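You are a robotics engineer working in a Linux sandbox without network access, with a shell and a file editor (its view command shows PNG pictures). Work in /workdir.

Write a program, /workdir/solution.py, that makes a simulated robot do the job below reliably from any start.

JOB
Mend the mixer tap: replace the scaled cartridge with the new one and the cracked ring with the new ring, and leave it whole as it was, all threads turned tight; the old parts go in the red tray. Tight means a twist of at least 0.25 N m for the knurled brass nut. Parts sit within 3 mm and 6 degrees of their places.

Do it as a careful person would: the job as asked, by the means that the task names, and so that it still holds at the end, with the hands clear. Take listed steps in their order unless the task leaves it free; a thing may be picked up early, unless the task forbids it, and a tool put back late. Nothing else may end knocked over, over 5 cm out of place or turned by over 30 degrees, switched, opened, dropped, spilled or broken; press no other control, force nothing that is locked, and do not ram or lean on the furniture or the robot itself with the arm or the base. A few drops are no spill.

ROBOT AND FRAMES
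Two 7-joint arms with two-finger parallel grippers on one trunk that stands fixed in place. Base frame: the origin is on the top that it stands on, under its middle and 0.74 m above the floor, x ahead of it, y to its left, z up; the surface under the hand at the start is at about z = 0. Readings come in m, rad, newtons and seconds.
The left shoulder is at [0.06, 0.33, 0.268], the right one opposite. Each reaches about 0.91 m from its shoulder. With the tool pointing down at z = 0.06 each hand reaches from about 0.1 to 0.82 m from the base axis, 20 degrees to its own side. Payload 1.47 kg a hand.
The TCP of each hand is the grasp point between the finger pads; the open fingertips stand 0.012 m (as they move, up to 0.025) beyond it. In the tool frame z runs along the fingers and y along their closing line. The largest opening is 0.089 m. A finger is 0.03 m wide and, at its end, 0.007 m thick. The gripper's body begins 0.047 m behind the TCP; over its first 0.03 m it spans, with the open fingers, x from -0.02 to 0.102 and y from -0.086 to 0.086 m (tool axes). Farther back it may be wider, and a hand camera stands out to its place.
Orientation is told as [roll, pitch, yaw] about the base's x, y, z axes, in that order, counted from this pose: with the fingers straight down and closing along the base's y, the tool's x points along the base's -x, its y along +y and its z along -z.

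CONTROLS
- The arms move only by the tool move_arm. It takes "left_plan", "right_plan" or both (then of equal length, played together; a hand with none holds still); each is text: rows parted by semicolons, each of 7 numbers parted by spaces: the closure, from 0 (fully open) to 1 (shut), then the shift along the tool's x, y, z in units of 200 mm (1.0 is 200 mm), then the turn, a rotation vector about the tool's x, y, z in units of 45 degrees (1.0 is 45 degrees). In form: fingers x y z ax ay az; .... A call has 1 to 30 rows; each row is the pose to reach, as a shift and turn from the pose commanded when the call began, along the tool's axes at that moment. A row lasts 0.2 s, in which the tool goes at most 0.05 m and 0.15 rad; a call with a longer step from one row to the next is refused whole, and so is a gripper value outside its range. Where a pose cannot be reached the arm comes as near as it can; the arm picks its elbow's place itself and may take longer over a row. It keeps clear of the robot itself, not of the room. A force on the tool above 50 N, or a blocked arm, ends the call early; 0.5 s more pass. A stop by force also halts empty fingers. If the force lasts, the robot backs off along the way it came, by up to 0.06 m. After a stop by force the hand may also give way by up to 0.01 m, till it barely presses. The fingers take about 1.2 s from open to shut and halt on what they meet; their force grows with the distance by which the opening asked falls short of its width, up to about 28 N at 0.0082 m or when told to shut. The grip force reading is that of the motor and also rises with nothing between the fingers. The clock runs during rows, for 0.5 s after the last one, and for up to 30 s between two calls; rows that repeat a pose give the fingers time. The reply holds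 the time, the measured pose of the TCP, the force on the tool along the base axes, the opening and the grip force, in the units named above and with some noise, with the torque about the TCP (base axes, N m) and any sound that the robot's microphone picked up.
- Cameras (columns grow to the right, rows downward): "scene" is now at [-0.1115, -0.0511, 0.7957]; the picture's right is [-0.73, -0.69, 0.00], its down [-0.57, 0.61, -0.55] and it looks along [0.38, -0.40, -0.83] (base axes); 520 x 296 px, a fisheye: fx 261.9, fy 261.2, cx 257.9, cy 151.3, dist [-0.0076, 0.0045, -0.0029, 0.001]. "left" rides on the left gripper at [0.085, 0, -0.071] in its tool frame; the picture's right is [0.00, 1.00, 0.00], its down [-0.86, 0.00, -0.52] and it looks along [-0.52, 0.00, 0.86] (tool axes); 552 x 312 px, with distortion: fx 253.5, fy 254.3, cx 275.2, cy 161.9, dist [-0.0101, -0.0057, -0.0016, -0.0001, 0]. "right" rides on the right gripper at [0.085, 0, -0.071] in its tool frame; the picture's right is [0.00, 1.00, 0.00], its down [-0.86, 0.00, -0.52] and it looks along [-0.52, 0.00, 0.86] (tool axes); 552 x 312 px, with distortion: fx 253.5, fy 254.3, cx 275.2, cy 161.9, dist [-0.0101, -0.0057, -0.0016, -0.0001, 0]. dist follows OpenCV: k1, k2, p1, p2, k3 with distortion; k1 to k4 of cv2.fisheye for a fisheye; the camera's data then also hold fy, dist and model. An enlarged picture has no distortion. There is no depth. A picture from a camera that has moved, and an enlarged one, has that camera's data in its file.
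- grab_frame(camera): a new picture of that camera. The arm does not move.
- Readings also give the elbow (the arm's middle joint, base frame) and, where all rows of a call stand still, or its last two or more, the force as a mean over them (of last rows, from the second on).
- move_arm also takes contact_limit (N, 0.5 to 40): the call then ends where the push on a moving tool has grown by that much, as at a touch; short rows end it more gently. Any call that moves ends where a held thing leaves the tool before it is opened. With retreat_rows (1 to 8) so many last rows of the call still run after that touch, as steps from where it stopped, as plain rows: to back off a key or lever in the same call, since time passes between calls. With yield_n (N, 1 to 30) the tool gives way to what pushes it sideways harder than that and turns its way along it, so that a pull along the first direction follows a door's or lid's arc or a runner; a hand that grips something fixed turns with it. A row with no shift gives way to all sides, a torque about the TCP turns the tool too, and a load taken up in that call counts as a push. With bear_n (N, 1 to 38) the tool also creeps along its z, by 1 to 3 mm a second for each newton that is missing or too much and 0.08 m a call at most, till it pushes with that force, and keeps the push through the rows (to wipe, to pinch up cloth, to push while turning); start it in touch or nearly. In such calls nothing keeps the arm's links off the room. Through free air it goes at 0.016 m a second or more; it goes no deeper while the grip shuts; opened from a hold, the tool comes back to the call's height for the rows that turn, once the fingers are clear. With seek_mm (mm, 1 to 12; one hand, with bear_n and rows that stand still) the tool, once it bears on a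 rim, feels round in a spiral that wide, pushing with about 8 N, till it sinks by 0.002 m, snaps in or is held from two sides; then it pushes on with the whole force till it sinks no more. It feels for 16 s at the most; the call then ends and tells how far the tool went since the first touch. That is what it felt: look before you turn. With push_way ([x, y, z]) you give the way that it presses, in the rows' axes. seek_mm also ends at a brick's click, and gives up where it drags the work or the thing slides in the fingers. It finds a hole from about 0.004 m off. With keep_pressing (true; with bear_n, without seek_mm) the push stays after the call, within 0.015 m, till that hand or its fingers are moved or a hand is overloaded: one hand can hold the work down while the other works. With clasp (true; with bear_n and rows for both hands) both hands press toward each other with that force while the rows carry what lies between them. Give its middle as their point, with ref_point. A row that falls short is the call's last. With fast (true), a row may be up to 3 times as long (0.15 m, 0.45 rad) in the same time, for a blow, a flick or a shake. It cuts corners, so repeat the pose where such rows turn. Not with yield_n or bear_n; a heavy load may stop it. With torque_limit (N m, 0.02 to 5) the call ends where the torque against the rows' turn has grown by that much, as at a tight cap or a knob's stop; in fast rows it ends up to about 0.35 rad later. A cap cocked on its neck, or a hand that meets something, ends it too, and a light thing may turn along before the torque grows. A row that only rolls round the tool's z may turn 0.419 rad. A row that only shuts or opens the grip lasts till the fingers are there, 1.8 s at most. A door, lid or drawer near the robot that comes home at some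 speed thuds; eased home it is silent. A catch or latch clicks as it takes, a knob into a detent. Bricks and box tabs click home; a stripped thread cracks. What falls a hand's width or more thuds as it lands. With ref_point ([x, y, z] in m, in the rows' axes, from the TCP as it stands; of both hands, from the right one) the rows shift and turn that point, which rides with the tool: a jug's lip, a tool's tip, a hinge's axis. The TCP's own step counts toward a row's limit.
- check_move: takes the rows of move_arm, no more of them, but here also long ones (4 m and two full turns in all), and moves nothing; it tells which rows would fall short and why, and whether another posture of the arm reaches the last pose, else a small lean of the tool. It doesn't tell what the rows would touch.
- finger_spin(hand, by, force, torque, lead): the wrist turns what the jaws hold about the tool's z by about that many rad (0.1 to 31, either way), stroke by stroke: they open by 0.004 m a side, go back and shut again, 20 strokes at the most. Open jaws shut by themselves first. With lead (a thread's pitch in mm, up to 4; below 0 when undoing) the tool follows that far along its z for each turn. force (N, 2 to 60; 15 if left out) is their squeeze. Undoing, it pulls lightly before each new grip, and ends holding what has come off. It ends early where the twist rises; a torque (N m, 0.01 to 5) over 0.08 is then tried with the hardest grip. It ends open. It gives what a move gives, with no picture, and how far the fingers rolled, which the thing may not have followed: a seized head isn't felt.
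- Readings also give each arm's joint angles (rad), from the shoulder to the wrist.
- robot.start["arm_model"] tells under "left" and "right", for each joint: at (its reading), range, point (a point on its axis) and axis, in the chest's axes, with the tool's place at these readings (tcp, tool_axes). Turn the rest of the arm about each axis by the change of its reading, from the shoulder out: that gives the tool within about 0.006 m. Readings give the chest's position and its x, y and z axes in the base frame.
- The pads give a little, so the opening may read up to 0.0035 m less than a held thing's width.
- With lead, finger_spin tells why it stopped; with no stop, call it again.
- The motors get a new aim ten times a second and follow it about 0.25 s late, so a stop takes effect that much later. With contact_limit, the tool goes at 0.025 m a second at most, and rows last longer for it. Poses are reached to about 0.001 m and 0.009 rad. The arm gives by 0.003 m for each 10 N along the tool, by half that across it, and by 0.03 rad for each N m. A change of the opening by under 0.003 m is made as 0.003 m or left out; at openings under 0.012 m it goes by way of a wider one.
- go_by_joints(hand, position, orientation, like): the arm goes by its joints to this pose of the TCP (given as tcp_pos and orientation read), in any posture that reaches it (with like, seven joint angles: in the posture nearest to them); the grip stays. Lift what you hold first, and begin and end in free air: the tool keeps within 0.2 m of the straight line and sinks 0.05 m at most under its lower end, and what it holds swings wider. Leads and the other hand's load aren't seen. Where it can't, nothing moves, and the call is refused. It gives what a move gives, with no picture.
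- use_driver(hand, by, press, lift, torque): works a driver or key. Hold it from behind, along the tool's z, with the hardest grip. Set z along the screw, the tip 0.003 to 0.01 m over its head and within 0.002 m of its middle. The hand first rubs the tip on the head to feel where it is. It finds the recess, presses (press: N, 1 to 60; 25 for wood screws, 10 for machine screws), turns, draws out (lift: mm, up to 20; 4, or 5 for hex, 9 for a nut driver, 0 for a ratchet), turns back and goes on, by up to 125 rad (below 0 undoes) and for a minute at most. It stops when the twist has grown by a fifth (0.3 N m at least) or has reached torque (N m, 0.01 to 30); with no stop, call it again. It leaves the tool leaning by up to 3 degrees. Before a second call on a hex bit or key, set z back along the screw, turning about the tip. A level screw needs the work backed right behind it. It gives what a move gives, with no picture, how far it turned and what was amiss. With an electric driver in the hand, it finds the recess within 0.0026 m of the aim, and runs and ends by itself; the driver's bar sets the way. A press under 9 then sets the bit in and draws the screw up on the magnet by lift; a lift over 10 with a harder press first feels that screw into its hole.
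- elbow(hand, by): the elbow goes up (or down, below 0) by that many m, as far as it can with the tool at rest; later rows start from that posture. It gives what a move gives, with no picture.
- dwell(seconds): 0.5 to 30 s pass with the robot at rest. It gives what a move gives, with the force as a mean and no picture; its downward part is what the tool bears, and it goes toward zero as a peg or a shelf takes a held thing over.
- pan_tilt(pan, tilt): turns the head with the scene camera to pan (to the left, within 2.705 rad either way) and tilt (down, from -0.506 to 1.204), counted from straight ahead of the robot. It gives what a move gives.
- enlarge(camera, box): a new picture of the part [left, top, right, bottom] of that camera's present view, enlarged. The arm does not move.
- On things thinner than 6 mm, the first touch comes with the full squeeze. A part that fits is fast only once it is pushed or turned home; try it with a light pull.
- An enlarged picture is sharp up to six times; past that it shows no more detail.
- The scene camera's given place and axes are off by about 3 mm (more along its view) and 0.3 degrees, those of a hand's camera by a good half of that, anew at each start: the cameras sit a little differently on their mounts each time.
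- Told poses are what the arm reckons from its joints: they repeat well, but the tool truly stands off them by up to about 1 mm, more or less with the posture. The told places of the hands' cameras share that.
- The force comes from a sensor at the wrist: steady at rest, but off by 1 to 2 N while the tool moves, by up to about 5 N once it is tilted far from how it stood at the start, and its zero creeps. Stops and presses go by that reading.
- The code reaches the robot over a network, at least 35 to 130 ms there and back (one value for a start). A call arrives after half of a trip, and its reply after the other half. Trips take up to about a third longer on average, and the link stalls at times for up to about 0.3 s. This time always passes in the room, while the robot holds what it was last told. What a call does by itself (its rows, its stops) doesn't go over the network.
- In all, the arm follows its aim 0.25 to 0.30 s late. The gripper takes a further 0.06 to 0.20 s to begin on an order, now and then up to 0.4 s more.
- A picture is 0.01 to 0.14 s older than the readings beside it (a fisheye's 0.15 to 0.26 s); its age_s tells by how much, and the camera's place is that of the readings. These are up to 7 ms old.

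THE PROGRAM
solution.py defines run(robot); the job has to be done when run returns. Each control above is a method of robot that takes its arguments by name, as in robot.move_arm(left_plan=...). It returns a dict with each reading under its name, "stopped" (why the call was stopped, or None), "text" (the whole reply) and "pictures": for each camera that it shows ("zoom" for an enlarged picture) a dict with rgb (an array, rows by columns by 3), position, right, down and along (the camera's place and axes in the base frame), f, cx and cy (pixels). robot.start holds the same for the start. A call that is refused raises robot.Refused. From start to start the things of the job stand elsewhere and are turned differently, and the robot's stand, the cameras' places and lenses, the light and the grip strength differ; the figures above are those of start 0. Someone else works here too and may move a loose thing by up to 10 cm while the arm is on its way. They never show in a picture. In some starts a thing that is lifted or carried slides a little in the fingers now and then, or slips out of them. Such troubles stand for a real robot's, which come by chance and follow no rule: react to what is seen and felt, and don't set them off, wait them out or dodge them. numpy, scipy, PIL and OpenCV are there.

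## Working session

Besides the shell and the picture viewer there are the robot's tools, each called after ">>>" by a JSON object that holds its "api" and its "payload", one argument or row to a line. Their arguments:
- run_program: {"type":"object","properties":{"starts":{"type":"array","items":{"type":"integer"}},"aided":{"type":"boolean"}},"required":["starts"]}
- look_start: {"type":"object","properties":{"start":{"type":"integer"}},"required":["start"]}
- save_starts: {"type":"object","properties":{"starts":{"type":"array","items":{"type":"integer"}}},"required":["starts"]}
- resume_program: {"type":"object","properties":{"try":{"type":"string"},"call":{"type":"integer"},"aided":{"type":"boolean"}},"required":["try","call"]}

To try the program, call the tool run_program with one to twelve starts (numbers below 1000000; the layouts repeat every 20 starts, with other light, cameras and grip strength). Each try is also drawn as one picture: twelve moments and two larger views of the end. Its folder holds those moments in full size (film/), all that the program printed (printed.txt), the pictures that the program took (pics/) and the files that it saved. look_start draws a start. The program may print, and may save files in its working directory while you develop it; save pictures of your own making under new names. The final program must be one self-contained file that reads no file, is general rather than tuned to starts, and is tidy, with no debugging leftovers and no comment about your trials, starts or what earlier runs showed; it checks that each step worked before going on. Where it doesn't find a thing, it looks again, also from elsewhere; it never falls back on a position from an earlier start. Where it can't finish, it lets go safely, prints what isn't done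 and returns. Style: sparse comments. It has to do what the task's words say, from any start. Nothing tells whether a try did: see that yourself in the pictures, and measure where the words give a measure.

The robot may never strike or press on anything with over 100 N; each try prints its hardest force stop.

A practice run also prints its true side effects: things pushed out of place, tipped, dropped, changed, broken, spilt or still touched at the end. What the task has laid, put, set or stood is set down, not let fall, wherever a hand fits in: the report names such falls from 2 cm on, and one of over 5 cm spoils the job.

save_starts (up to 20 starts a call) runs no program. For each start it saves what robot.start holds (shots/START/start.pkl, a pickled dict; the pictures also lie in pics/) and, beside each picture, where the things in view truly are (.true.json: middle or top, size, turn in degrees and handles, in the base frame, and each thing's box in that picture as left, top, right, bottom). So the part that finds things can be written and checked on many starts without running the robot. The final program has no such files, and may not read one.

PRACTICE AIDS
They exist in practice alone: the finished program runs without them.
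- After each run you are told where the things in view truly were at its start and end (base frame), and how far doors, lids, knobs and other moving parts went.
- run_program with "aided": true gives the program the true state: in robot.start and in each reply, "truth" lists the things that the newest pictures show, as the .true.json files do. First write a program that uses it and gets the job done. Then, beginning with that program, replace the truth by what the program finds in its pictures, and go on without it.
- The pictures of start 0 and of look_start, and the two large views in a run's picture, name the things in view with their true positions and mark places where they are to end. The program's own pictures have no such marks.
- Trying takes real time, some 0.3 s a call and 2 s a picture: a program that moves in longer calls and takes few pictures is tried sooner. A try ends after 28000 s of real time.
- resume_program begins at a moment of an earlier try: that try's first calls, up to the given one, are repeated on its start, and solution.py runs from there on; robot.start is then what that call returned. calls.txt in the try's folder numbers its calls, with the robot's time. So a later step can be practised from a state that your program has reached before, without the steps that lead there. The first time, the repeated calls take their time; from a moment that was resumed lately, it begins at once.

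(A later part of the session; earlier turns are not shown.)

```bash
cd /workdir; cat dev/t7.py; dev/mk dev/dropper.py dev/t7.py
```

```text
def tweak(job,S):
    D=Dropper(job,S);rng=np.random.default_rng(seed_of(S));Trouble.quiet=True;notes=[]
    def truth(part): return S.T.get(NAMES.get(part.name,part.name))
    def tt(part):
        t=truth(part);return 't%d'%t['tilt'] if t else 't?'
    def wrapm(name,f):
        old=getattr(job,name)
        def g(*a):
            n=S.n;r=old(*a);f(n,r,*a);return r
        setattr(job,name,g)
    def found(n,p,part):
        t=truth(part);off=np.linalg.norm(np.array(t['centre'][:2])-p.xy)*1e3 if t else 999
        S.log('      FOUND',fmt(p),t)
        notes.append('%d[%d]:%d/%s%s'%(S.n,S.n-n,round(np.degrees(p.tilt)),tt(part),' OFF%d'%off if off>(48 if part.handle else 15) else ''))
    wrapm('search',found)
    wrapm('drag',lambda n,r,*a: notes.append('drag'))
    wrapm('topple',lambda n,r,*a: r and notes.append('push'))
    wrapm('seize',lambda n,r,h: notes.append('%s%d,%.0f%s'%('G' if r else 'x',round(np.degrees(h.turn)),h.pitch,'T' if h.tips else 'h' if h.gap==0.04 else '')))
    cap=[1e9];look=job.look_out
    def look2(*a):
        if S.n>cap[0]: raise Trouble('cap')
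        return look(*a)
    job.look_out=look2
    def work():
        job.survey()
        for part in (job.new_ring,job.new_cartridge): job.persist(job.find_spare,part)
        for part,count in PLAN(job):
            plain=0
            if not count: job.persist(job.put_aside,part)
            for k in range(count):
                notes.clear();n0=S.n;cap[0]=n0+260
                if S.n>650: return
                try:
                    src=part in job.stack
                    job.persist(job.pick,part);D.left=int(rng.integers(3,13))
                    if not src: job.sight_tap(job.best_yaw(job.tap.xy,0.2,0.05))
                    job.park();D.left=None;continue
                except Slipped: D.left=None
                except Trouble as e:
                    print(part.name,n0,'PICKFAIL',e,*notes);D.left=None
                    if job.held: job.give_up()
                    if part in job.stack: return
                    job.parts.remove(part);break
                job.lose(part,job.arm.place[:2]);job.arm.set_gap(2*part.radius+0.02);n0=S.n
                try:
                    job.persist(lambda p: job.locate(p),part)
                    if part in job.stack: notes.append('intap');job.persist(job.put_aside,part)
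                    t=truth(part);ok=t and (t['tilt']<6 or 'ring' in part.name and t['tilt']>174)
                    if len(notes)>1 or not ok or S.n-n0>25: print(part.name,n0,'ok' if ok else 'BAD',*notes)
                    else: plain+=1
                except Trouble as e:
                    t=truth(part);print(part.name,n0,'FAIL',str(e)[-16:],*notes,t and (t['centre'],t['tilt']))
                    if job.held: job.give_up()
                    return
    job.work=work
def PLAN(job): return (job.lever,4),(job.cover,4),(job.nut,2)
```

```bash
cd /workdir && ls && ls dev && cat dev/fin dev/mk && cat dev/t7.py && cat dev/dropper.py
```

```text
dev
pics
runs
shots
solution.py
start0
survey.py
L.sh
base.py
bias.py
bore.py
bore2.py
cal.py
cal2.py
col.py
cov.py
cov2.py
cov3.py
cov4.py
cov5.py
dat.py
dl.py
dots.py
drift.py
dropper.py
e1.py
e2.py
e3.py
e4.py
e5.py
e6.py
e7.py
ed.py
fd.py
fin
final_a.py
final_b.py
fld.py
jd.py
jd2.py
jd3.py
jd4.py
jd5.py
jd6.py
jd7.py
jq.py
js.py
landed.py
lat.py
lev.py
lev2.py
lev3.py
lev4.py
lg
mk
mont.py
mt.py
near.py
ov.py
p1.py
p2.py
p2_v5.py
p3.py
p3_v5.py
p3_v6.py
p4.py
p4_v1.py
p4_v2.py
p4_v3.py
p4_v4.py
p4_v5.py
p4_v6.py
p4_v7.py
p5.py
plan.py
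prof.py
prof2.py
prof3.py
raw.py
shw.py
slides.py
spy.py
st.py
st2.py
sv.py
t1.py
t10.py
t2.py
t3.py
t4.py
t5.py
t6.py
t7.py
t8.py
t9.py
vis.py
x.py
x1.py
x2.py
x3.py
x4.py
zoff.py
#!/bin/bash
cd /workdir; cat dev/p1.py dev/p2.py dev/p3.py dev/p4.py dev/p5.py > solution.py; python3 -c "import solution" && rm -rf __pycache__; wc -l solution.py
#!/bin/bash
cd /workdir; cat dev/p1.py dev/p2.py dev/p3.py dev/p4.py "$@" dev/spy.py > solution.py; python3 -c "import ast;ast.parse(open('/workdir/solution.py').read())"
def tweak(job,S):
    D=Dropper(job,S);rng=np.random.default_rng(seed_of(S));Trouble.quiet=True;notes=[]
    def truth(part): return S.T.get(NAMES.get(part.name,part.name))
    def tt(part):
        t=truth(part);return 't%d'%t['tilt'] if t else 't?'
    def wrapm(name,f):
        old=getattr(job,name)
        def g(*a):
            n=S.n;r=old(*a);f(n,r,*a);return r
        setattr(job,name,g)
    def found(n,p,part):
        t=truth(part);off=np.linalg.norm(np.array(t['centre'][:2])-p.xy)*1e3 if t else 999
        S.log('      FOUND',fmt(p),t)
        notes.append('%d[%d]:%d/%s%s'%(S.n,S.n-n,round(np.degrees(p.tilt)),tt(part),' OFF%d'%off if off>(48 if part.handle else 15) else ''))
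    wrapm('search',found)
    wrapm('drag',lambda n,r,*a: notes.append('drag'))
    wrapm('topple',lambda n,r,*a: r and notes.append('push'))
    wrapm('seize',lambda n,r,h: notes.append('%s%d,%.0f%s'%('G' if r else 'x',round(np.degrees(h.turn)),h.pitch,'T' if h.tips else 'h' if h.gap==0.04 else '')))
    cap=[1e9];look=job.look_out
    def look2(*a):
        if S.n>cap[0]: raise Trouble('cap')
        return look(*a)
    job.look_out=look2
    def work():
        job.survey()
        for part in (job.new_ring,job.new_cartridge): job.persist(job.find_spare,part)
        for part,count in PLAN(job):
            plain=0
            if not count: job.persist(job.put_aside,part)
            for k in range(count):
                notes.clear();n0=S.n;cap[0]=n0+260
                if S.n>650: return
                try:
                    src=part in job.stack
                    job.persist(job.pick,part);D.left=int(rng.integers(3,13))
                    if not src: job.sight_tap(job.best_yaw(job.tap.xy,0.2,0.05))
                    job.park();D.left=None;continue
                except Slipped: D.left=None
                except Trouble as e:
                    print(part.name,n0,'PICKFAIL',e,*notes);D.left=None
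                    if job.held: job.give_up()
                    if part in job.stack: return
                    job.parts.remove(part);break
                job.lose(part,job.arm.place[:2]);job.arm.set_gap(2*part.radius+0.02);n0=S.n
                try:
                    job.persist(lambda p: job.locate(p),part)
                    if part in job.stack: notes.append('intap');job.persist(job.put_aside,part)
                    t=truth(part);ok=t and (t['tilt']<6 or 'ring' in part.name and t['tilt']>174)
                    if len(notes)>1 or not ok or S.n-n0>25: print(part.name,n0,'ok' if ok else 'BAD',*notes)
                    else: plain+=1
                except Trouble as e:
                    t=truth(part);print(part.name,n0,'FAIL',str(e)[-16:],*notes,t and (t['centre'],t['tilt']))
                    if job.held: job.give_up()
                    return
    job.work=work
def PLAN(job): return (job.lever,4),(job.cover,4),(job.nut,2)

NAMES={'lever':'chrome lever','cover':'chrome cover','nut':'knurled brass nut'}
class Dropper:
    """opens the fingers after a given number of carrying rows and reports it like a slip"""
    def __init__(s,job,S):
        s.job=job;s.S=S;s.left=None;s.r=S._r;S._r=s;s.start=s.r.start;s.Refused=s.r.Refused
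    def __getattr__(s,n): return getattr(s.r,n)
    def move_arm(s,**kw):
        job=s.job;key=[k for k in kw if k.endswith('plan')][0];w=s.S.where()
        if s.left is None or not job.held or not job.arm.load or len(kw)>1 or 'pull_off' in w or 'rescue' in w: return s.r.move_arm(**kw)
        rows=kw[key].split(';')
        if len(rows)<=s.left: s.left-=len(rows);return s.r.move_arm(**kw)
        k=s.left;s.left=None
        rows=rows[:k+2]
        c='%.4f '%max(0,1-(job.held.width+0.012)/FULL_GAP)
        rows=[r if i<k-1 else c+r.split(' ',1)[1] for i,r in enumerate(rows)]
        s.r.move_arm(**{key:';'.join(rows)})
        r=dict(s.r.move_arm(**{key:c+'0 0 0 0 0 0;'+c+'0 0 0 0 0 0'}));r['stopped']='the held thing left the tool';s.S.log('      TESTDROP',job.held.name,k)
        s.S.T.pop(NAMES.get(job.held.name,job.held.name),None)
        return r
def seed_of(S): return int(S.start['pictures']['left']['rgb'].astype(np.int64).sum())
def watch(job,S):
    def truth(part):
        t=S.T.get(NAMES.get(part.name,part.name))
        return t and 'rel%s y%d t%d z%d'%(np.round(local(job.tap,np.array(t['centre'][:2]))*1e3).astype(int),t['yaw'],t['tilt'],1e3*t['foot_top_z'][0])
    search=job.search
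    def s2(part):
        n=S.n;first='find_spare' in S.where()
        try: p=search(part)
        except Trouble: print('  lost',part.name,truth(part));raise
        line='  found %s in %d: rel%s y%d t%d s%.2f | true %s'%(part.name,S.n-n,np.round(local(job.tap,p.xy)*1e3).astype(int),np.degrees(wrap(p.yaw)),np.degrees(p.tilt),p.score,truth(part))
        S.log('     ',S.n,line)
        if not first or S.n-n>16: print(S.n,line)
        return p
    job.search=s2
    rescue=job.rescue
    seize=job.seize
    def r2(h):
        n=S.n;r=seize(h);print('    seize',n,'turn%d %.1f %s gap%.2f'%(np.degrees(h.turn),h.pitch,h.tips,h.gap),r);return r
    job.seize=r2
```

```bash
cd /workdir && wc -l dev/p[1-5].py && cat dev/p1.py dev/p2.py
```

```text
  306 dev/p1.py
  275 dev/p2.py
  175 dev/p3.py
  835 dev/p4.py
   12 dev/p5.py
 1603 total
"""Mends the mixer tap: strips it, swaps the cartridge and the ring, and builds it up again."""
from contextlib import suppress
from dataclasses import dataclass
from itertools import combinations, product
from typing import Callable

import cv2
import numpy as np
from scipy import ndimage as ndi
from scipy.optimize import least_squares
from scipy.spatial.transform import Rotation

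PI = np.pi
DOWN = np.diag([-1.0, 1.0, -1.0])
FULL_GAP = 0.0889
DOTS = 0.024


class Trouble(Exception):
    """The job cannot go on."""


class Miss(Trouble):
    """A step did not work, and may be tried again."""


class Slipped(Miss):
    """The held part has left the fingers."""


# ---------------------------------------------------------------- geometry

def unit(angle):
    return np.array([np.cos(angle), np.sin(angle)])


def bearing(v):
    return np.arctan2(v[1], v[0])


def wrap(angle):
    return (angle + PI) % (2 * PI) - PI


def about_z(angle):
    return Rotation.from_euler("z", angle).as_matrix()


def turned(xy, angle):
    return about_z(angle)[:2, :2] @ xy


def whole(angle, sides):
    """The angle rounded to whole steps of a shape with so many sides."""
    return round(angle * sides / (2 * PI)) * 2 * PI / sides


def pointing_down(yaw, pitch=0.0):
    return Rotation.from_euler("yz", [pitch, yaw]).as_matrix() @ DOWN


def yaw_of(R):
    return np.arctan2(-R[0, 1], R[1, 1])


def grid(*axes):
    return np.stack(np.meshgrid(*axes, indexing="ij"), -1)


def steps(half, step):
    n = np.ceil(half / step - 1e-9)
    return np.arange(-n, n + 1) * step


# ---------------------------------------------------------------- pictures

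class View:
    """A picture of a hand camera; `fix` corrects the camera's shift and turn on its mount."""

    def __init__(self, picture, fix=np.zeros(6)):
        self.picture = picture
        axes = np.array([picture["right"], picture["down"], picture["along"]], float).T
        self.place = np.array(picture["position"], float) + axes @ fix[:3]
        self.axes = axes @ Rotation.from_rotvec(fix[3:]).as_matrix()
        self.f = np.array([picture["f"], picture.get("fy", picture["f"])])
        self.middle = np.array([picture["cx"], picture["cy"]])
        self.dist = np.array(picture.get("dist", np.zeros(5)), float)
        self._edges = None

    def distort(self, q):
        k1, k2, p1, p2, k3 = self.dist
        if not self.dist.any():
            return q
        x, y = q[..., 0], q[..., 1]
        r = np.minimum(x * x + y * y, 2.5)
        gain = 1 + r * (k1 + r * (k2 + r * k3))
        return np.stack([x * gain + 2 * p1 * x * y + p2 * (r + 2 * x * x),
                         y * gain + 2 * p2 * x * y + p1 * (r + 2 * y * y)], -1)

    def pixel(self, points):
        q = (np.asarray(points) - self.place) @ self.axes
        return self.distort(q[..., :2] / np.maximum(q[..., 2:], 1e-3)) * self.f + self.middle

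    def point(self, pixel, z):
        """Where the pixel's ray meets the level z."""
        seen = (np.asarray(pixel, float) - self.middle) / self.f
        q = seen.copy()
        for _ in range(4):
            q += seen - self.distort(q)
        ray = self.axes @ [*q, 1]
        return (self.place + ray * (z - self.place[2]) / ray[2])[:2]

    def sample(self, image, points):
        uv = self.pixel(points).astype(np.float32)
        inside = ((uv > 0) & (uv < np.array(image.shape[1::-1]) - 1)).all(-1)
        return cv2.remap(image, uv[..., 0], uv[..., 1], cv2.INTER_LINEAR), inside

    def level(self, image, xy, z):
        return self.sample(image, np.dstack([xy, np.full(xy.shape[:2], z)]))

    def log_rgb(self, blur):
        return cv2.GaussianBlur(np.log(self.picture["rgb"].astype(np.float32) + 20), (0, 0), blur)

    def fingers(self):
        """The pixels that the open fingers may cover."""
        rows, columns = self.picture["rgb"].shape[:2]
        q = (grid(np.arange(rows), np.arange(columns))[..., ::-1] - self.middle) / self.f
        x, y = np.abs(q[..., 0]), q[..., 1]
        return (y > 0.14) & (x > 0.33) & (x < 0.42 + y)

    def field(self, blur):
        """Edges, spread by the blur, as vectors of twice the gradient's angle, about 1 long where clear."""
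        if self._edges is None:
            image = self.log_rgb(1.1)
            gx, gy = cv2.Sobel(image, -1, 1, 0), cv2.Sobel(image, -1, 0, 1)
            xx, yy, xy = (gx * gx).sum(2), (gy * gy).sum(2), (gx * gy).sum(2)
            power = xx + yy
            ridge = (power / (cv2.dilate(power, np.ones((3, 3))) + 1e-9)) ** 1.5
            sheen = cv2.morphologyEx(power, cv2.MORPH_OPEN, np.ones((15, 15)))
            weight = ridge / (power + 6 * (np.median(power) + sheen) + 1e-4)
            self._edges = np.dstack([xx - yy, 2 * xy]) * weight[..., None]
        return 1.25 * blur * cv2.GaussianBlur(self._edges, (0, 0), blur)


# Outlines are rows of a point (m) and a tangent, drawn in mm from the middle of a part's foot
# for a camera at `eye` in the part's frame.

def arc(r, z, middle=0.0, half=180, centre=(0, 0), squash=1.0):
    t = middle + np.radians(np.linspace(-half, half, max(5, int(half * r / 25))))
    points = np.c_[centre[0] + r * np.cos(t), centre[1] + squash * r * np.sin(t), 0 * t + z]
    return np.c_[points / 1000, -np.sin(t), squash * np.cos(t), 0 * t]


def line(a, b):
    way = np.subtract(b, a)
    points = np.linspace(a, b, max(4, int(np.linalg.norm(way) / 0.8)))
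    return np.c_[points / 1000, np.tile(way / np.linalg.norm(way), (len(points), 1))]


def flanks(r, z0, z1, eye):
    spread = np.arccos(min(1.0, r / np.hypot(*eye[:2])))
    feet = [r * unit(bearing(eye) + side * spread) for side in (-1, 1)]
    return np.vstack([line([*foot, z0], [*foot, z1]) for foot in feet])


def block(x0, x1, y0, y1, z0, z1, eye):
    corners = np.array([[x0, y0], [x1, y0], [x1, y1], [x0, y1]])
    lines = []
    for a, b in zip(corners, np.roll(corners, -1, 0)):
        lines.append(line([*a, z1], [*b, z1]))
        outward = unit(bearing(b - a) - PI / 2)
        if outward @ unit(bearing(eye[:2] - a)) > 0.25:
            lines += [line([*a, z0], [*b, z0]), line([*a, z0], [*a, z1]), line([*b, z0], [*b, z1])]
    return np.vstack(lines)


def lever_outline(eye):
    dots = [arc(5.65, 24, centre=(0, y), squash=0.485) for y in (-3.25, 3.25)]
    return np.vstack(2 * dots + [arc(19, 0, bearing(eye), 60), flanks(19, 2, 18, eye)])


def cover_outline(eye):
    near = bearing(eye)
    return np.vstack([arc(8.9, 36), arc(8.9, 36), arc(25.5, 32.9, near + PI, 90),
                      arc(26.5, 0, near, 55), flanks(26.5, 2, 22, eye)])


def cover_and_stem_outline(eye):
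    return np.vstack([cover_outline(eye), block(-4.5, 4.5, -4.5, 4.5, 36, 48.8, eye)])


def nut_outline(eye):
    near = bearing(eye)
    return np.vstack([arc(11, 26), arc(11, 26), arc(22.75, 25.6, near + PI, 110),
                      arc(23, 0.5, near, 55)])


def ring_outline(eye):
    near = bearing(eye)
    return np.vstack([arc(17, 8), arc(11.45, 8), arc(10.5, 7.05), arc(17, 0, near, 55)])


def neck_outline(eye):
    near = bearing(eye)
    return np.vstack([arc(9, 44, near, 70), arc(10, 43, near, 130), arc(10, 34, near, 80),
                      arc(14.4, 34, near, 130)])


def barrel_outline(eye):
    return np.vstack([neck_outline(eye), flanks(15, 3, 32, eye), arc(15, 1.5, bearing(eye), 60)])


def shoulder_outline(eye):
    return np.vstack([arc(15, 33), arc(10, 43)])


def keys_outline(eye):
    lug = block(-3, 3, -18.3, -15, 23, 28.7, eye)
    return np.vstack([block(-4.5, 4.5, -4.5, 4.5, 44, 65.8, eye), lug, lug])


def stem_outline(eye):
    return np.vstack([neck_outline(eye), keys_outline(eye)])


def cartridge_outline(eye):
    return np.vstack([barrel_outline(eye), keys_outline(eye)])


def collar_outline(eye):
    cheeks = [line([x, -14.9, 0], [x, -18.4, 0]) for x in (-4.1, 4.1)]
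    return np.vstack(3 * cheeks + [arc(16.65, 0, PI / 2, 165), arc(18, 0, PI / 2, 165)])


def plate_outline(eye):
    return block(-45, 125, -60, 60, 0, 16, eye)


def lathe(profile, eye):
    """Edges and flanks of a turned shape, given as (r, z) from its foot round to its top."""
    (r, z), (dr, dz) = profile[:-1].T, np.diff(profile, axis=0).T
    seen = np.arccos(np.clip((r * dz + dr * (eye[2] - z)) / (dz * np.hypot(*eye[:2]) + 1e-9), -1, 1))
    halves = np.degrees(np.maximum(np.r_[0, seen], np.r_[seen, PI]))
    rows = [arc(*corner, bearing(eye), half) for corner, half in zip(profile, halves) if corner[0] and half]
    for a, b, half in zip(profile, profile[1:], seen):
        ways = [unit(bearing(eye) + side * half) for side in (-1, 1) if 0 < half < PI]
        rows += [line([*a[0] * way, a[1]], [*b[0] * way, b[1]]) for way in ways]
    return np.vstack(rows)


def resting(profile, tilt, handle=False):
    """The outline of a turned shape whose top has tipped toward -x, from the floor under its middle."""
    profile, R = np.array(profile, float), Rotation.from_euler("y", -tilt).as_matrix()
    r, half = profile.max(0) * [1, 0.5]
    shift = [0, 0, r * abs(np.sin(tilt)) + half * abs(np.cos(tilt))] - half * R[:, 2]
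    swung = about_z(PI / 2 * abs(np.sin(tilt)) + 0.16 * np.sin(tilt))
    bar = [line(swung @ [18, y, z], swung @ [89, y, z + 9.4]) for y in (-7, 7) for z in (11.4, 17.5) if handle]

    def outline(eye):
        rows = np.vstack([lathe(profile, (eye - shift) @ R), *bar])
        return np.c_[rows[:, :3] @ R.T + shift / 1000, rows[:, 3:] @ R.T]
    return outline


def support(view, field, outline, yaw, places):
    """How well edges bear out the outline at each of the places, from 0 to about 0.7."""
    R = about_z(yaw)
    points, middle = outline[:, :3] @ R.T, places.mean(0)
    way = view.pixel(points + middle + 1e-4 * outline[:, 3:] @ R.T) - view.pixel(points + middle)
    along = unit(2 * bearing(way.T)).T
    scores = []
    for some in np.array_split(places, 1 + len(places) // 2000):
        found, inside = view.sample(field, some[:, None] + points)
        scores.append(-((found * along).sum(-1) * inside).mean(1))
    return np.concatenate(scores)


@dataclass(eq=False)
class Pose:
    place: np.ndarray
    yaw: float = 0.0
    score: float = 0.0
    tilt: float = 0.0

    @property
    def xy(self):
        return self.place[:2]


def fit(view, draw, guess, span, turn=0.0, step=0.0006):
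    """The best pose of an outline within `span` and `turn` of the guess, coarse to fine."""
    place, yaw, span = np.array(guess.place, float), guess.yaw, np.array(span, float)
    pixels = view.f[0] / np.linalg.norm(place - view.place)
    lever = max(0.012, 0.6 * np.abs(draw(1000 * (view.place - place))[:, :2]).max())
    while True:
        field = view.field(max(0.7, 0.5 * step * pixels))
        places = place + grid(*[steps(half, step) for half in span]).reshape(-1, 3)
        yaws, every = yaw + steps(turn, step / lever), max(1, int(step / 0.0008))
        scores = np.array([support(view, field, draw(1000 * (view.place - place) @ about_z(y))[::every], y, places)
                           for y in yaws])
        i, j = np.unravel_index(scores.argmax(), scores.shape)
        place, yaw = places[j], yaws[i]
        if step < 1e-4:
            return Pose(place, yaw, scores[i, j], guess.tilt)
        span, turn = np.minimum(span, 2.2 * step), min(turn, 1.5 * step / lever)
        step /= 2.6


def peaks(scores, places, count, apart):
    """The numbers of the best places that lie at least `apart` from each other."""
    scores, places, found = scores.ravel().copy(), places.reshape(scores.size, -1), []
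    for _ in range(count):
        k = scores.argmax()
        found.append(k)
        scores[np.linalg.norm(places - places[k], axis=1) < apart] = -np.inf
    return found


def all_round(view, field, outline, yaw, places):
    """The support of the weaker two of an outline's four sides: a single straight edge gets none."""
    points, way = outline[:, :3], outline[:, 3:]
    sight = (places.mean(0) - view.place) @ about_z(yaw)
    normal = np.cross(way, sight)
    normal *= np.sign((normal * (points - points.mean(0))).sum(1))[:, None]
    side = np.round(bearing(normal.T) / (PI / 2)) % 4
    scores = [support(view, field, outline[side == k], yaw, places) for k in np.unique(side)]
    return np.sort(scores, 0)[:2].mean(0)


def scan(view, profile, tilt, places):
    """The likeliest poses of a turned shape among the places, in a whole picture."""
    field = view.field(0.9)
    draw, yaws = resting(profile, tilt), np.linspace(0, 2 * PI, 1 + int(31 * abs(np.sin(tilt))), endpoint=False)
    tiles = np.unique(places[:, :2] // 0.08, axis=0, return_inverse=True)[1].ravel()
    scores = np.zeros((len(yaws), len(places)))
    for tile in (tiles == k for k in range(tiles.max() + 1)):
        eye = 1000 * (view.place - places[tile].mean(0))
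        scores[:, tile] = [all_round(view, field, draw(eye @ about_z(yaw))[::3], yaw, places[tile]) for yaw in yaws]
    return [Pose(places[k], yaws[scores[:, k].argmax()], scores[:, k].max(), tilt)
            for k in peaks(scores.max(0), places, 3, 0.025)]


def judge(view, profile, guess, reach, handle):
    """A guess of scan, refined and scored in a close-up."""
    turn = PI if handle else 0.25 * bool(guess.tilt % PI)
    pose = fit(view, resting(profile, guess.tilt, handle), guess, (reach, reach, 0), turn, step=0.0015)
    outline = resting(profile, pose.tilt)(1000 * (view.place - pose.place) @ about_z(pose.yaw))
    score = all_round(view, view.field(1.2), outline, pose.yaw, pose.place[None])[0]
    pose.score = (score + 2 * pose.score) / 3 if handle else score
    return pose


def shows_bore(view, profile, guess):
    """Whether the hole in the top of a turned shape that lies on its side is at the end where the guess has it."""
    (r, top), radius = profile[-1], max(profile)[0]
    bore = arc(r, -top / 2, centre=(radius, 0))[:, [2, 1, 0, 5, 4, 3]]
    pose = judge(view, profile, guess, 0.004, False)
    return support(view, view.field(1.5), bore, pose.yaw, pose.place[None])[0] > 0.55 * pose.score


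def tints(view, blur):
    """Log colour of a whole picture with the table's cast taken out."""
    image = view.log_rgb(blur)
    image -= image.mean(2, keepdims=True)
    return image - np.median(image[:len(image) * 6 // 10].reshape(-1, 3), 0)


def dot_hints(view, z, count):
    """Places at the level z where a red spot lies beside a blue one."""
    r, g, b = np.moveaxis(tints(view, 0.7), 2, 0)
    red, blue = [c - ndi.median_filter(c, 15)
                 for c in (r - (g + b) / 2, b - (r + g) / 2)]
    near = np.ones((7, 7), np.uint8)
    score = cv2.GaussianBlur(np.minimum(cv2.dilate(red, near), cv2.dilate(blue, near)), (0, 0), 1.5)
    pixels = grid(*map(np.arange, score.shape))[..., ::-1].reshape(-1, 2)
    return [view.point(pixels[k], z) for k in peaks(score, pixels, count, 15) if score.flat[k] > 0.1]


def find_dots(view, guess, reach):
    """The lever's pose from the red and the blue dot on its top, or None."""
    cell, z = 0.0002, guess.place[2] + DOTS
    xy = guess.xy + grid(steps(reach, cell), steps(reach, cell))
    image, inside = view.level(view.picture["rgb"].astype(np.float32), xy, z)
    if inside.mean() < 0.1:
        return None
    image = cv2.GaussianBlur(image, (0, 0), 1)
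    image /= np.median(image[inside] / (image[inside].mean(1, keepdims=True) + 1), 0) + 1e-3
    r, g, b = np.moveaxis(image, 2, 0)
    spots = []
    for strength in (r - np.maximum(g, b), b - np.maximum(r, g)):
        strength = strength * inside
        nearby = ndi.maximum_filter(ndi.uniform_filter(strength, 11), 31)
        labels, count = ndi.label(ndi.binary_fill_holes(strength > np.maximum(0.45 * nearby, 12)))
        areas = np.bincount(labels.ravel()) * cell ** 2
        depths = ndi.mean(strength / (image.max(2) + 1), labels, range(count + 1))
        spots.append([xy[labels == k] for k in np.argsort(-depths) if 32e-6 < areas[k] < 62e-6 and depths[k] > 0.1])
    for red, blue in product(*spots):
        across = red.mean(0) - blue.mean(0)
        spread, axes = np.linalg.eigh(np.cov(red.T) + np.cov(blue.T))
        along = axes[:, 1] @ unit(bearing(across) - PI / 2)
        if 0.0054 < np.linalg.norm(across) < 0.0076 and abs(along) > 0.97 and spread[1] > 2.5 * spread[0]:
            middle = (red.mean(0) + blue.mean(0)) / 2
            return Pose(np.r_[middle, guess.place[2]], bearing(axes[:, 1] * along), 1.0)
    return None


def lug_yaw(view, foot):
    """The new cartridge's yaw from the blue that stands out beyond its barrel, or None."""
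    yaws = np.radians(np.arange(0, 360, 2))
    ways, eye = unit(yaws - PI / 2).T, view.place - foot
    shares = (eye[2] - np.linspace(0, 0.034, 9)) / (eye[2] - 0.027)
    rays = eye[:2] + np.multiply.outer(shares, 0.0173 * ways - eye[:2])
    beyond = np.linalg.norm(rays, axis=-1).min(0) > 0.016
    image = view.log_rgb(1.5)
    blue = view.level(image[..., 2] - image[..., 0], foot[:2] + 0.0173 * ways[None], foot[2] + 0.027)[0][0]
    lug = beyond & (blue > np.median(blue[beyond]) + 0.25)
    middle = unit(yaws[lug]).sum(1)
    return bearing(middle) if 6 <= lug.sum() <= 20 and np.linalg.norm(middle) > 0.9 * lug.sum() else None


# ---------------------------------------------------------------- the table

CELL = 0.004
CELLS = grid(np.arange(-0.1, 0.72, CELL), np.arange(-0.96, 0.72, CELL))
TRAY = np.array([0.08, 0.06])
TRAY_FLOOR = 0.004
PLATE = 0.016


def local(pose, xy):
    return (xy - pose.xy) @ about_z(pose.yaw)[:2, :2]


def outside(pose, xy, half, shift=(0, 0)):
    """How far points lie outside a rectangle that rides on the pose; below 0 within it."""
    return (np.abs(local(pose, xy) - shift) - half).max(-1)


def from_above(views, feature, z):
    """Each cell's least value among the views that show it; NaN where none does."""
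    least = np.full(CELLS.shape[:2], np.nan, np.float32)
    for view in views:
        image = feature(view).astype(np.float32)
        fingers = ndi.binary_dilation(view.fingers(), iterations=6)
        image[fingers] = np.nan
        values, inside = view.level(image, CELLS, z)
        least = np.fmin(least, np.where(inside, values, np.nan))
    return least


def redness(view):
    r, g, b = np.moveaxis(tints(view, 1), 2, 0)
    return np.clip((r - np.maximum(g, b) - 0.15) / 0.2, 0, 1)


def warmth(view):
    r, g, b = np.moveaxis(tints(view, 1.5), 2, 0)
    return np.clip(((r + g) / 2 - b) / 0.1, -0.6, 1.3) * (np.abs(r - g) < 0.15)


def busyness(view):
    image = view.log_rgb(1)
    slope = np.sqrt((cv2.Sobel(image, -1, 1, 0) ** 2 + cv2.Sobel(image, -1, 0, 1) ** 2).mean(2)) / 8
    sharp = (slope > max(0.022, 3.5 * np.median(slope))).astype(np.uint8)
    return cv2.morphologyEx(sharp, cv2.MORPH_CLOSE, cv2.getStructuringElement(cv2.MORPH_ELLIPSE, (13, 13)))


def best_contrast(values, inner, outer, yaws, allowed=True):
    """The pose at which the seen values under `inner` exceed those under `outer` the most."""
    seen = np.isfinite(values).astype(np.float32)
    values = np.nan_to_num(values)
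    offsets = grid(steps(0.25, CELL), steps(0.25, CELL))
    best = Pose(np.zeros(3), 0.0, -np.inf)
    for yaw in yaws:
        means, enough = [], allowed
        for region in (inner, outer):
            kernel = region(local(Pose(np.zeros(3), yaw), offsets)).astype(np.float32)
            kernel /= kernel.sum()
            total, share = [cv2.filter2D(a, -1, kernel, borderType=cv2.BORDER_CONSTANT)
                            for a in (values, seen)]
            means.append(total / (0.9 * share + 0.1))
            enough = enough & (share > 0.45)
        scores = np.where(enough, means[0] - means[1], -np.inf)
        k = np.unravel_index(scores.argmax(), scores.shape)
        if scores[k] > best.score:
            best = Pose(np.r_[CELLS[k], 0], yaw, scores[k])
    return best


def find_tray(values, least):
    def band(a, b):
        return lambda q: np.abs((np.abs(q) - TRAY).max(-1) - (a + b) / 2) < (b - a) / 2
    tray = best_contrast(values, band(-0.022, 0), band(0, 0.016), np.radians(np.arange(0, 180, 4)))
    return tray if tray.score > least else None


def find_leaflet(values):
    """The middle of the leaflet's front edge, with yaw pointing to its back."""
    def strip(a, b):
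        return lambda q: (q[..., 0] > a) & (q[..., 0] < b) & (np.abs(q[..., 1]) < 0.21)

    def around(q):
        beside = (np.abs(q[..., 0] - 0.01) < 0.03) & (np.abs(np.abs(q[..., 1]) - 0.235) < 0.025)
        return strip(-0.025, 0)(q) | beside

    edge = best_contrast(values, strip(0, 0.08), around, np.radians(np.arange(-30, 31, 2)),
                         CELLS[..., 0] < 0.64)
    return edge if edge.score > 0.6 else None


class Table:
    """What stands on the table, as far as the hand has to keep clear of it."""

    def __init__(self, views, tap):
        self.tap = tap
        red, warm = from_above(views, redness, 0.02), from_above(views, warmth, 0.006)
        busy = from_above(views, busyness, 0)
        self.red_tray, self.parts_tray = find_tray(red, 0.6), find_tray(warm, 0.35)
        self.taken = np.isnan(busy) | (busy > 0.5)
        printed = np.where(ndi.binary_dilation(red > 0.3, iterations=5), 0 * busy, warm + busy)
        if self.parts_tray:
            printed[outside(self.parts_tray, CELLS, TRAY) < 0.01] = 0
        self.leaflet = find_leaflet(printed)

    def trays(self):
        return [(tray, rim) for tray, rim in ((self.red_tray, 0.025), (self.parts_tray, 0.011)) if tray]

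    def rim(self, xy):
        """The height of the tray's rim round a place; 0 outside the trays."""
        return np.max([rim * (outside(tray, xy, TRAY) < 0) for tray, rim in self.trays()], 0)

    def floor(self, xy):
        return PLATE * (outside(self.tap, xy, (0.085, 0.06), (0.04, 0)) < 0) + TRAY_FLOOR * (self.rim(xy) > 0)

    def before_leaflet(self, xy):
        return -local(self.leaflet, xy)[..., 0] if self.leaflet else 1 + 0 * xy[..., 0]

    def under_leaflet(self, xy, margin=0.0):
        return outside(self.leaflet, xy, (0.11, 0.23), (0.1, 0)) < margin if self.leaflet else xy[..., 0] > 1

    def heights(self, parts, column):
        height = self.floor(CELLS)

        def raise_to(cells, z):
            np.maximum(height, np.where(cells, z, 0), out=height)

        for post, r in (((0.06, 0.33), 0.08), ((0.06, -0.33), 0.08), ((-0.05, 0), 0.1)):
            raise_to(np.linalg.norm(CELLS - post, axis=-1) < r, 0.5)
        for tray, rim in self.trays():
            raise_to(np.abs(outside(tray, CELLS, TRAY) + 0.002) < 0.005, rim)
        raise_to(self.under_leaflet(CELLS), np.minimum(0.27, 0.02 - 2 * self.before_leaflet(CELLS)))
        raise_to(outside(self.tap, CELLS, (0.09, 0.014), (0.085, 0)) < 0, 0.085)
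        raise_to(np.linalg.norm(CELLS - self.tap.xy, axis=-1) < 0.029, column)
        for part in parts:
            for a, r in part.footprint:
                middle = part.pose.xy + a * unit(part.pose.yaw)
                raise_to(np.linalg.norm(CELLS - middle, axis=-1) < r, part.pose.place[2] + part.height)
        return height


def hand_discs(z, gap, pitch=0.0):
    """The hand from above as discs: ahead, to the left, radius, and how low they reach."""
    discs = [(0, 0, 0.05, 0.1), (0, 0, 0.07, 0.2), (0, 0, 0.08, 0.3)] if pitch else [(0, 0, 0.075, 0.1)]
    discs += [(-0.07, 0, 0.04, 0.04)]
    for side in (-1, 1):
        discs += [(a, side * (gap / 2 + 0.005), 0.007, -0.022) for a in (-0.01, 0, 0.01)]
        discs += [(0, side * (gap / 2 + 0.014), 0.018, 0), (0, side * 0.05, 0.04, 0.03)]
    c, s = np.cos(pitch), np.sin(pitch)
    return [(c * ahead + s * back, left, r, z + c * back - s * ahead - r * abs(s)) for ahead, left, r, back in discs]


def room(height, discs, xy, yaws):
    """The least distance between the discs and anything as high as they, by yaw and place."""
    least = np.full((len(yaws), len(xy)), 0.06)
    for z in {disc[3] for disc in discs}:
        free = ndi.distance_transform_edt(height < max(z - 0.002, 0.006)) * CELL
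        for ahead, left, r, _ in (disc for disc in discs if disc[3] == z):
            for k, yaw in enumerate(yaws):
                cell = (xy + ahead * unit(yaw) + left * unit(yaw + PI / 2) - CELLS[0, 0]) / CELL
                least[k] = np.minimum(least[k], ndi.map_coordinates(free, cell.T, order=1, mode="nearest") - r)
    return least
```

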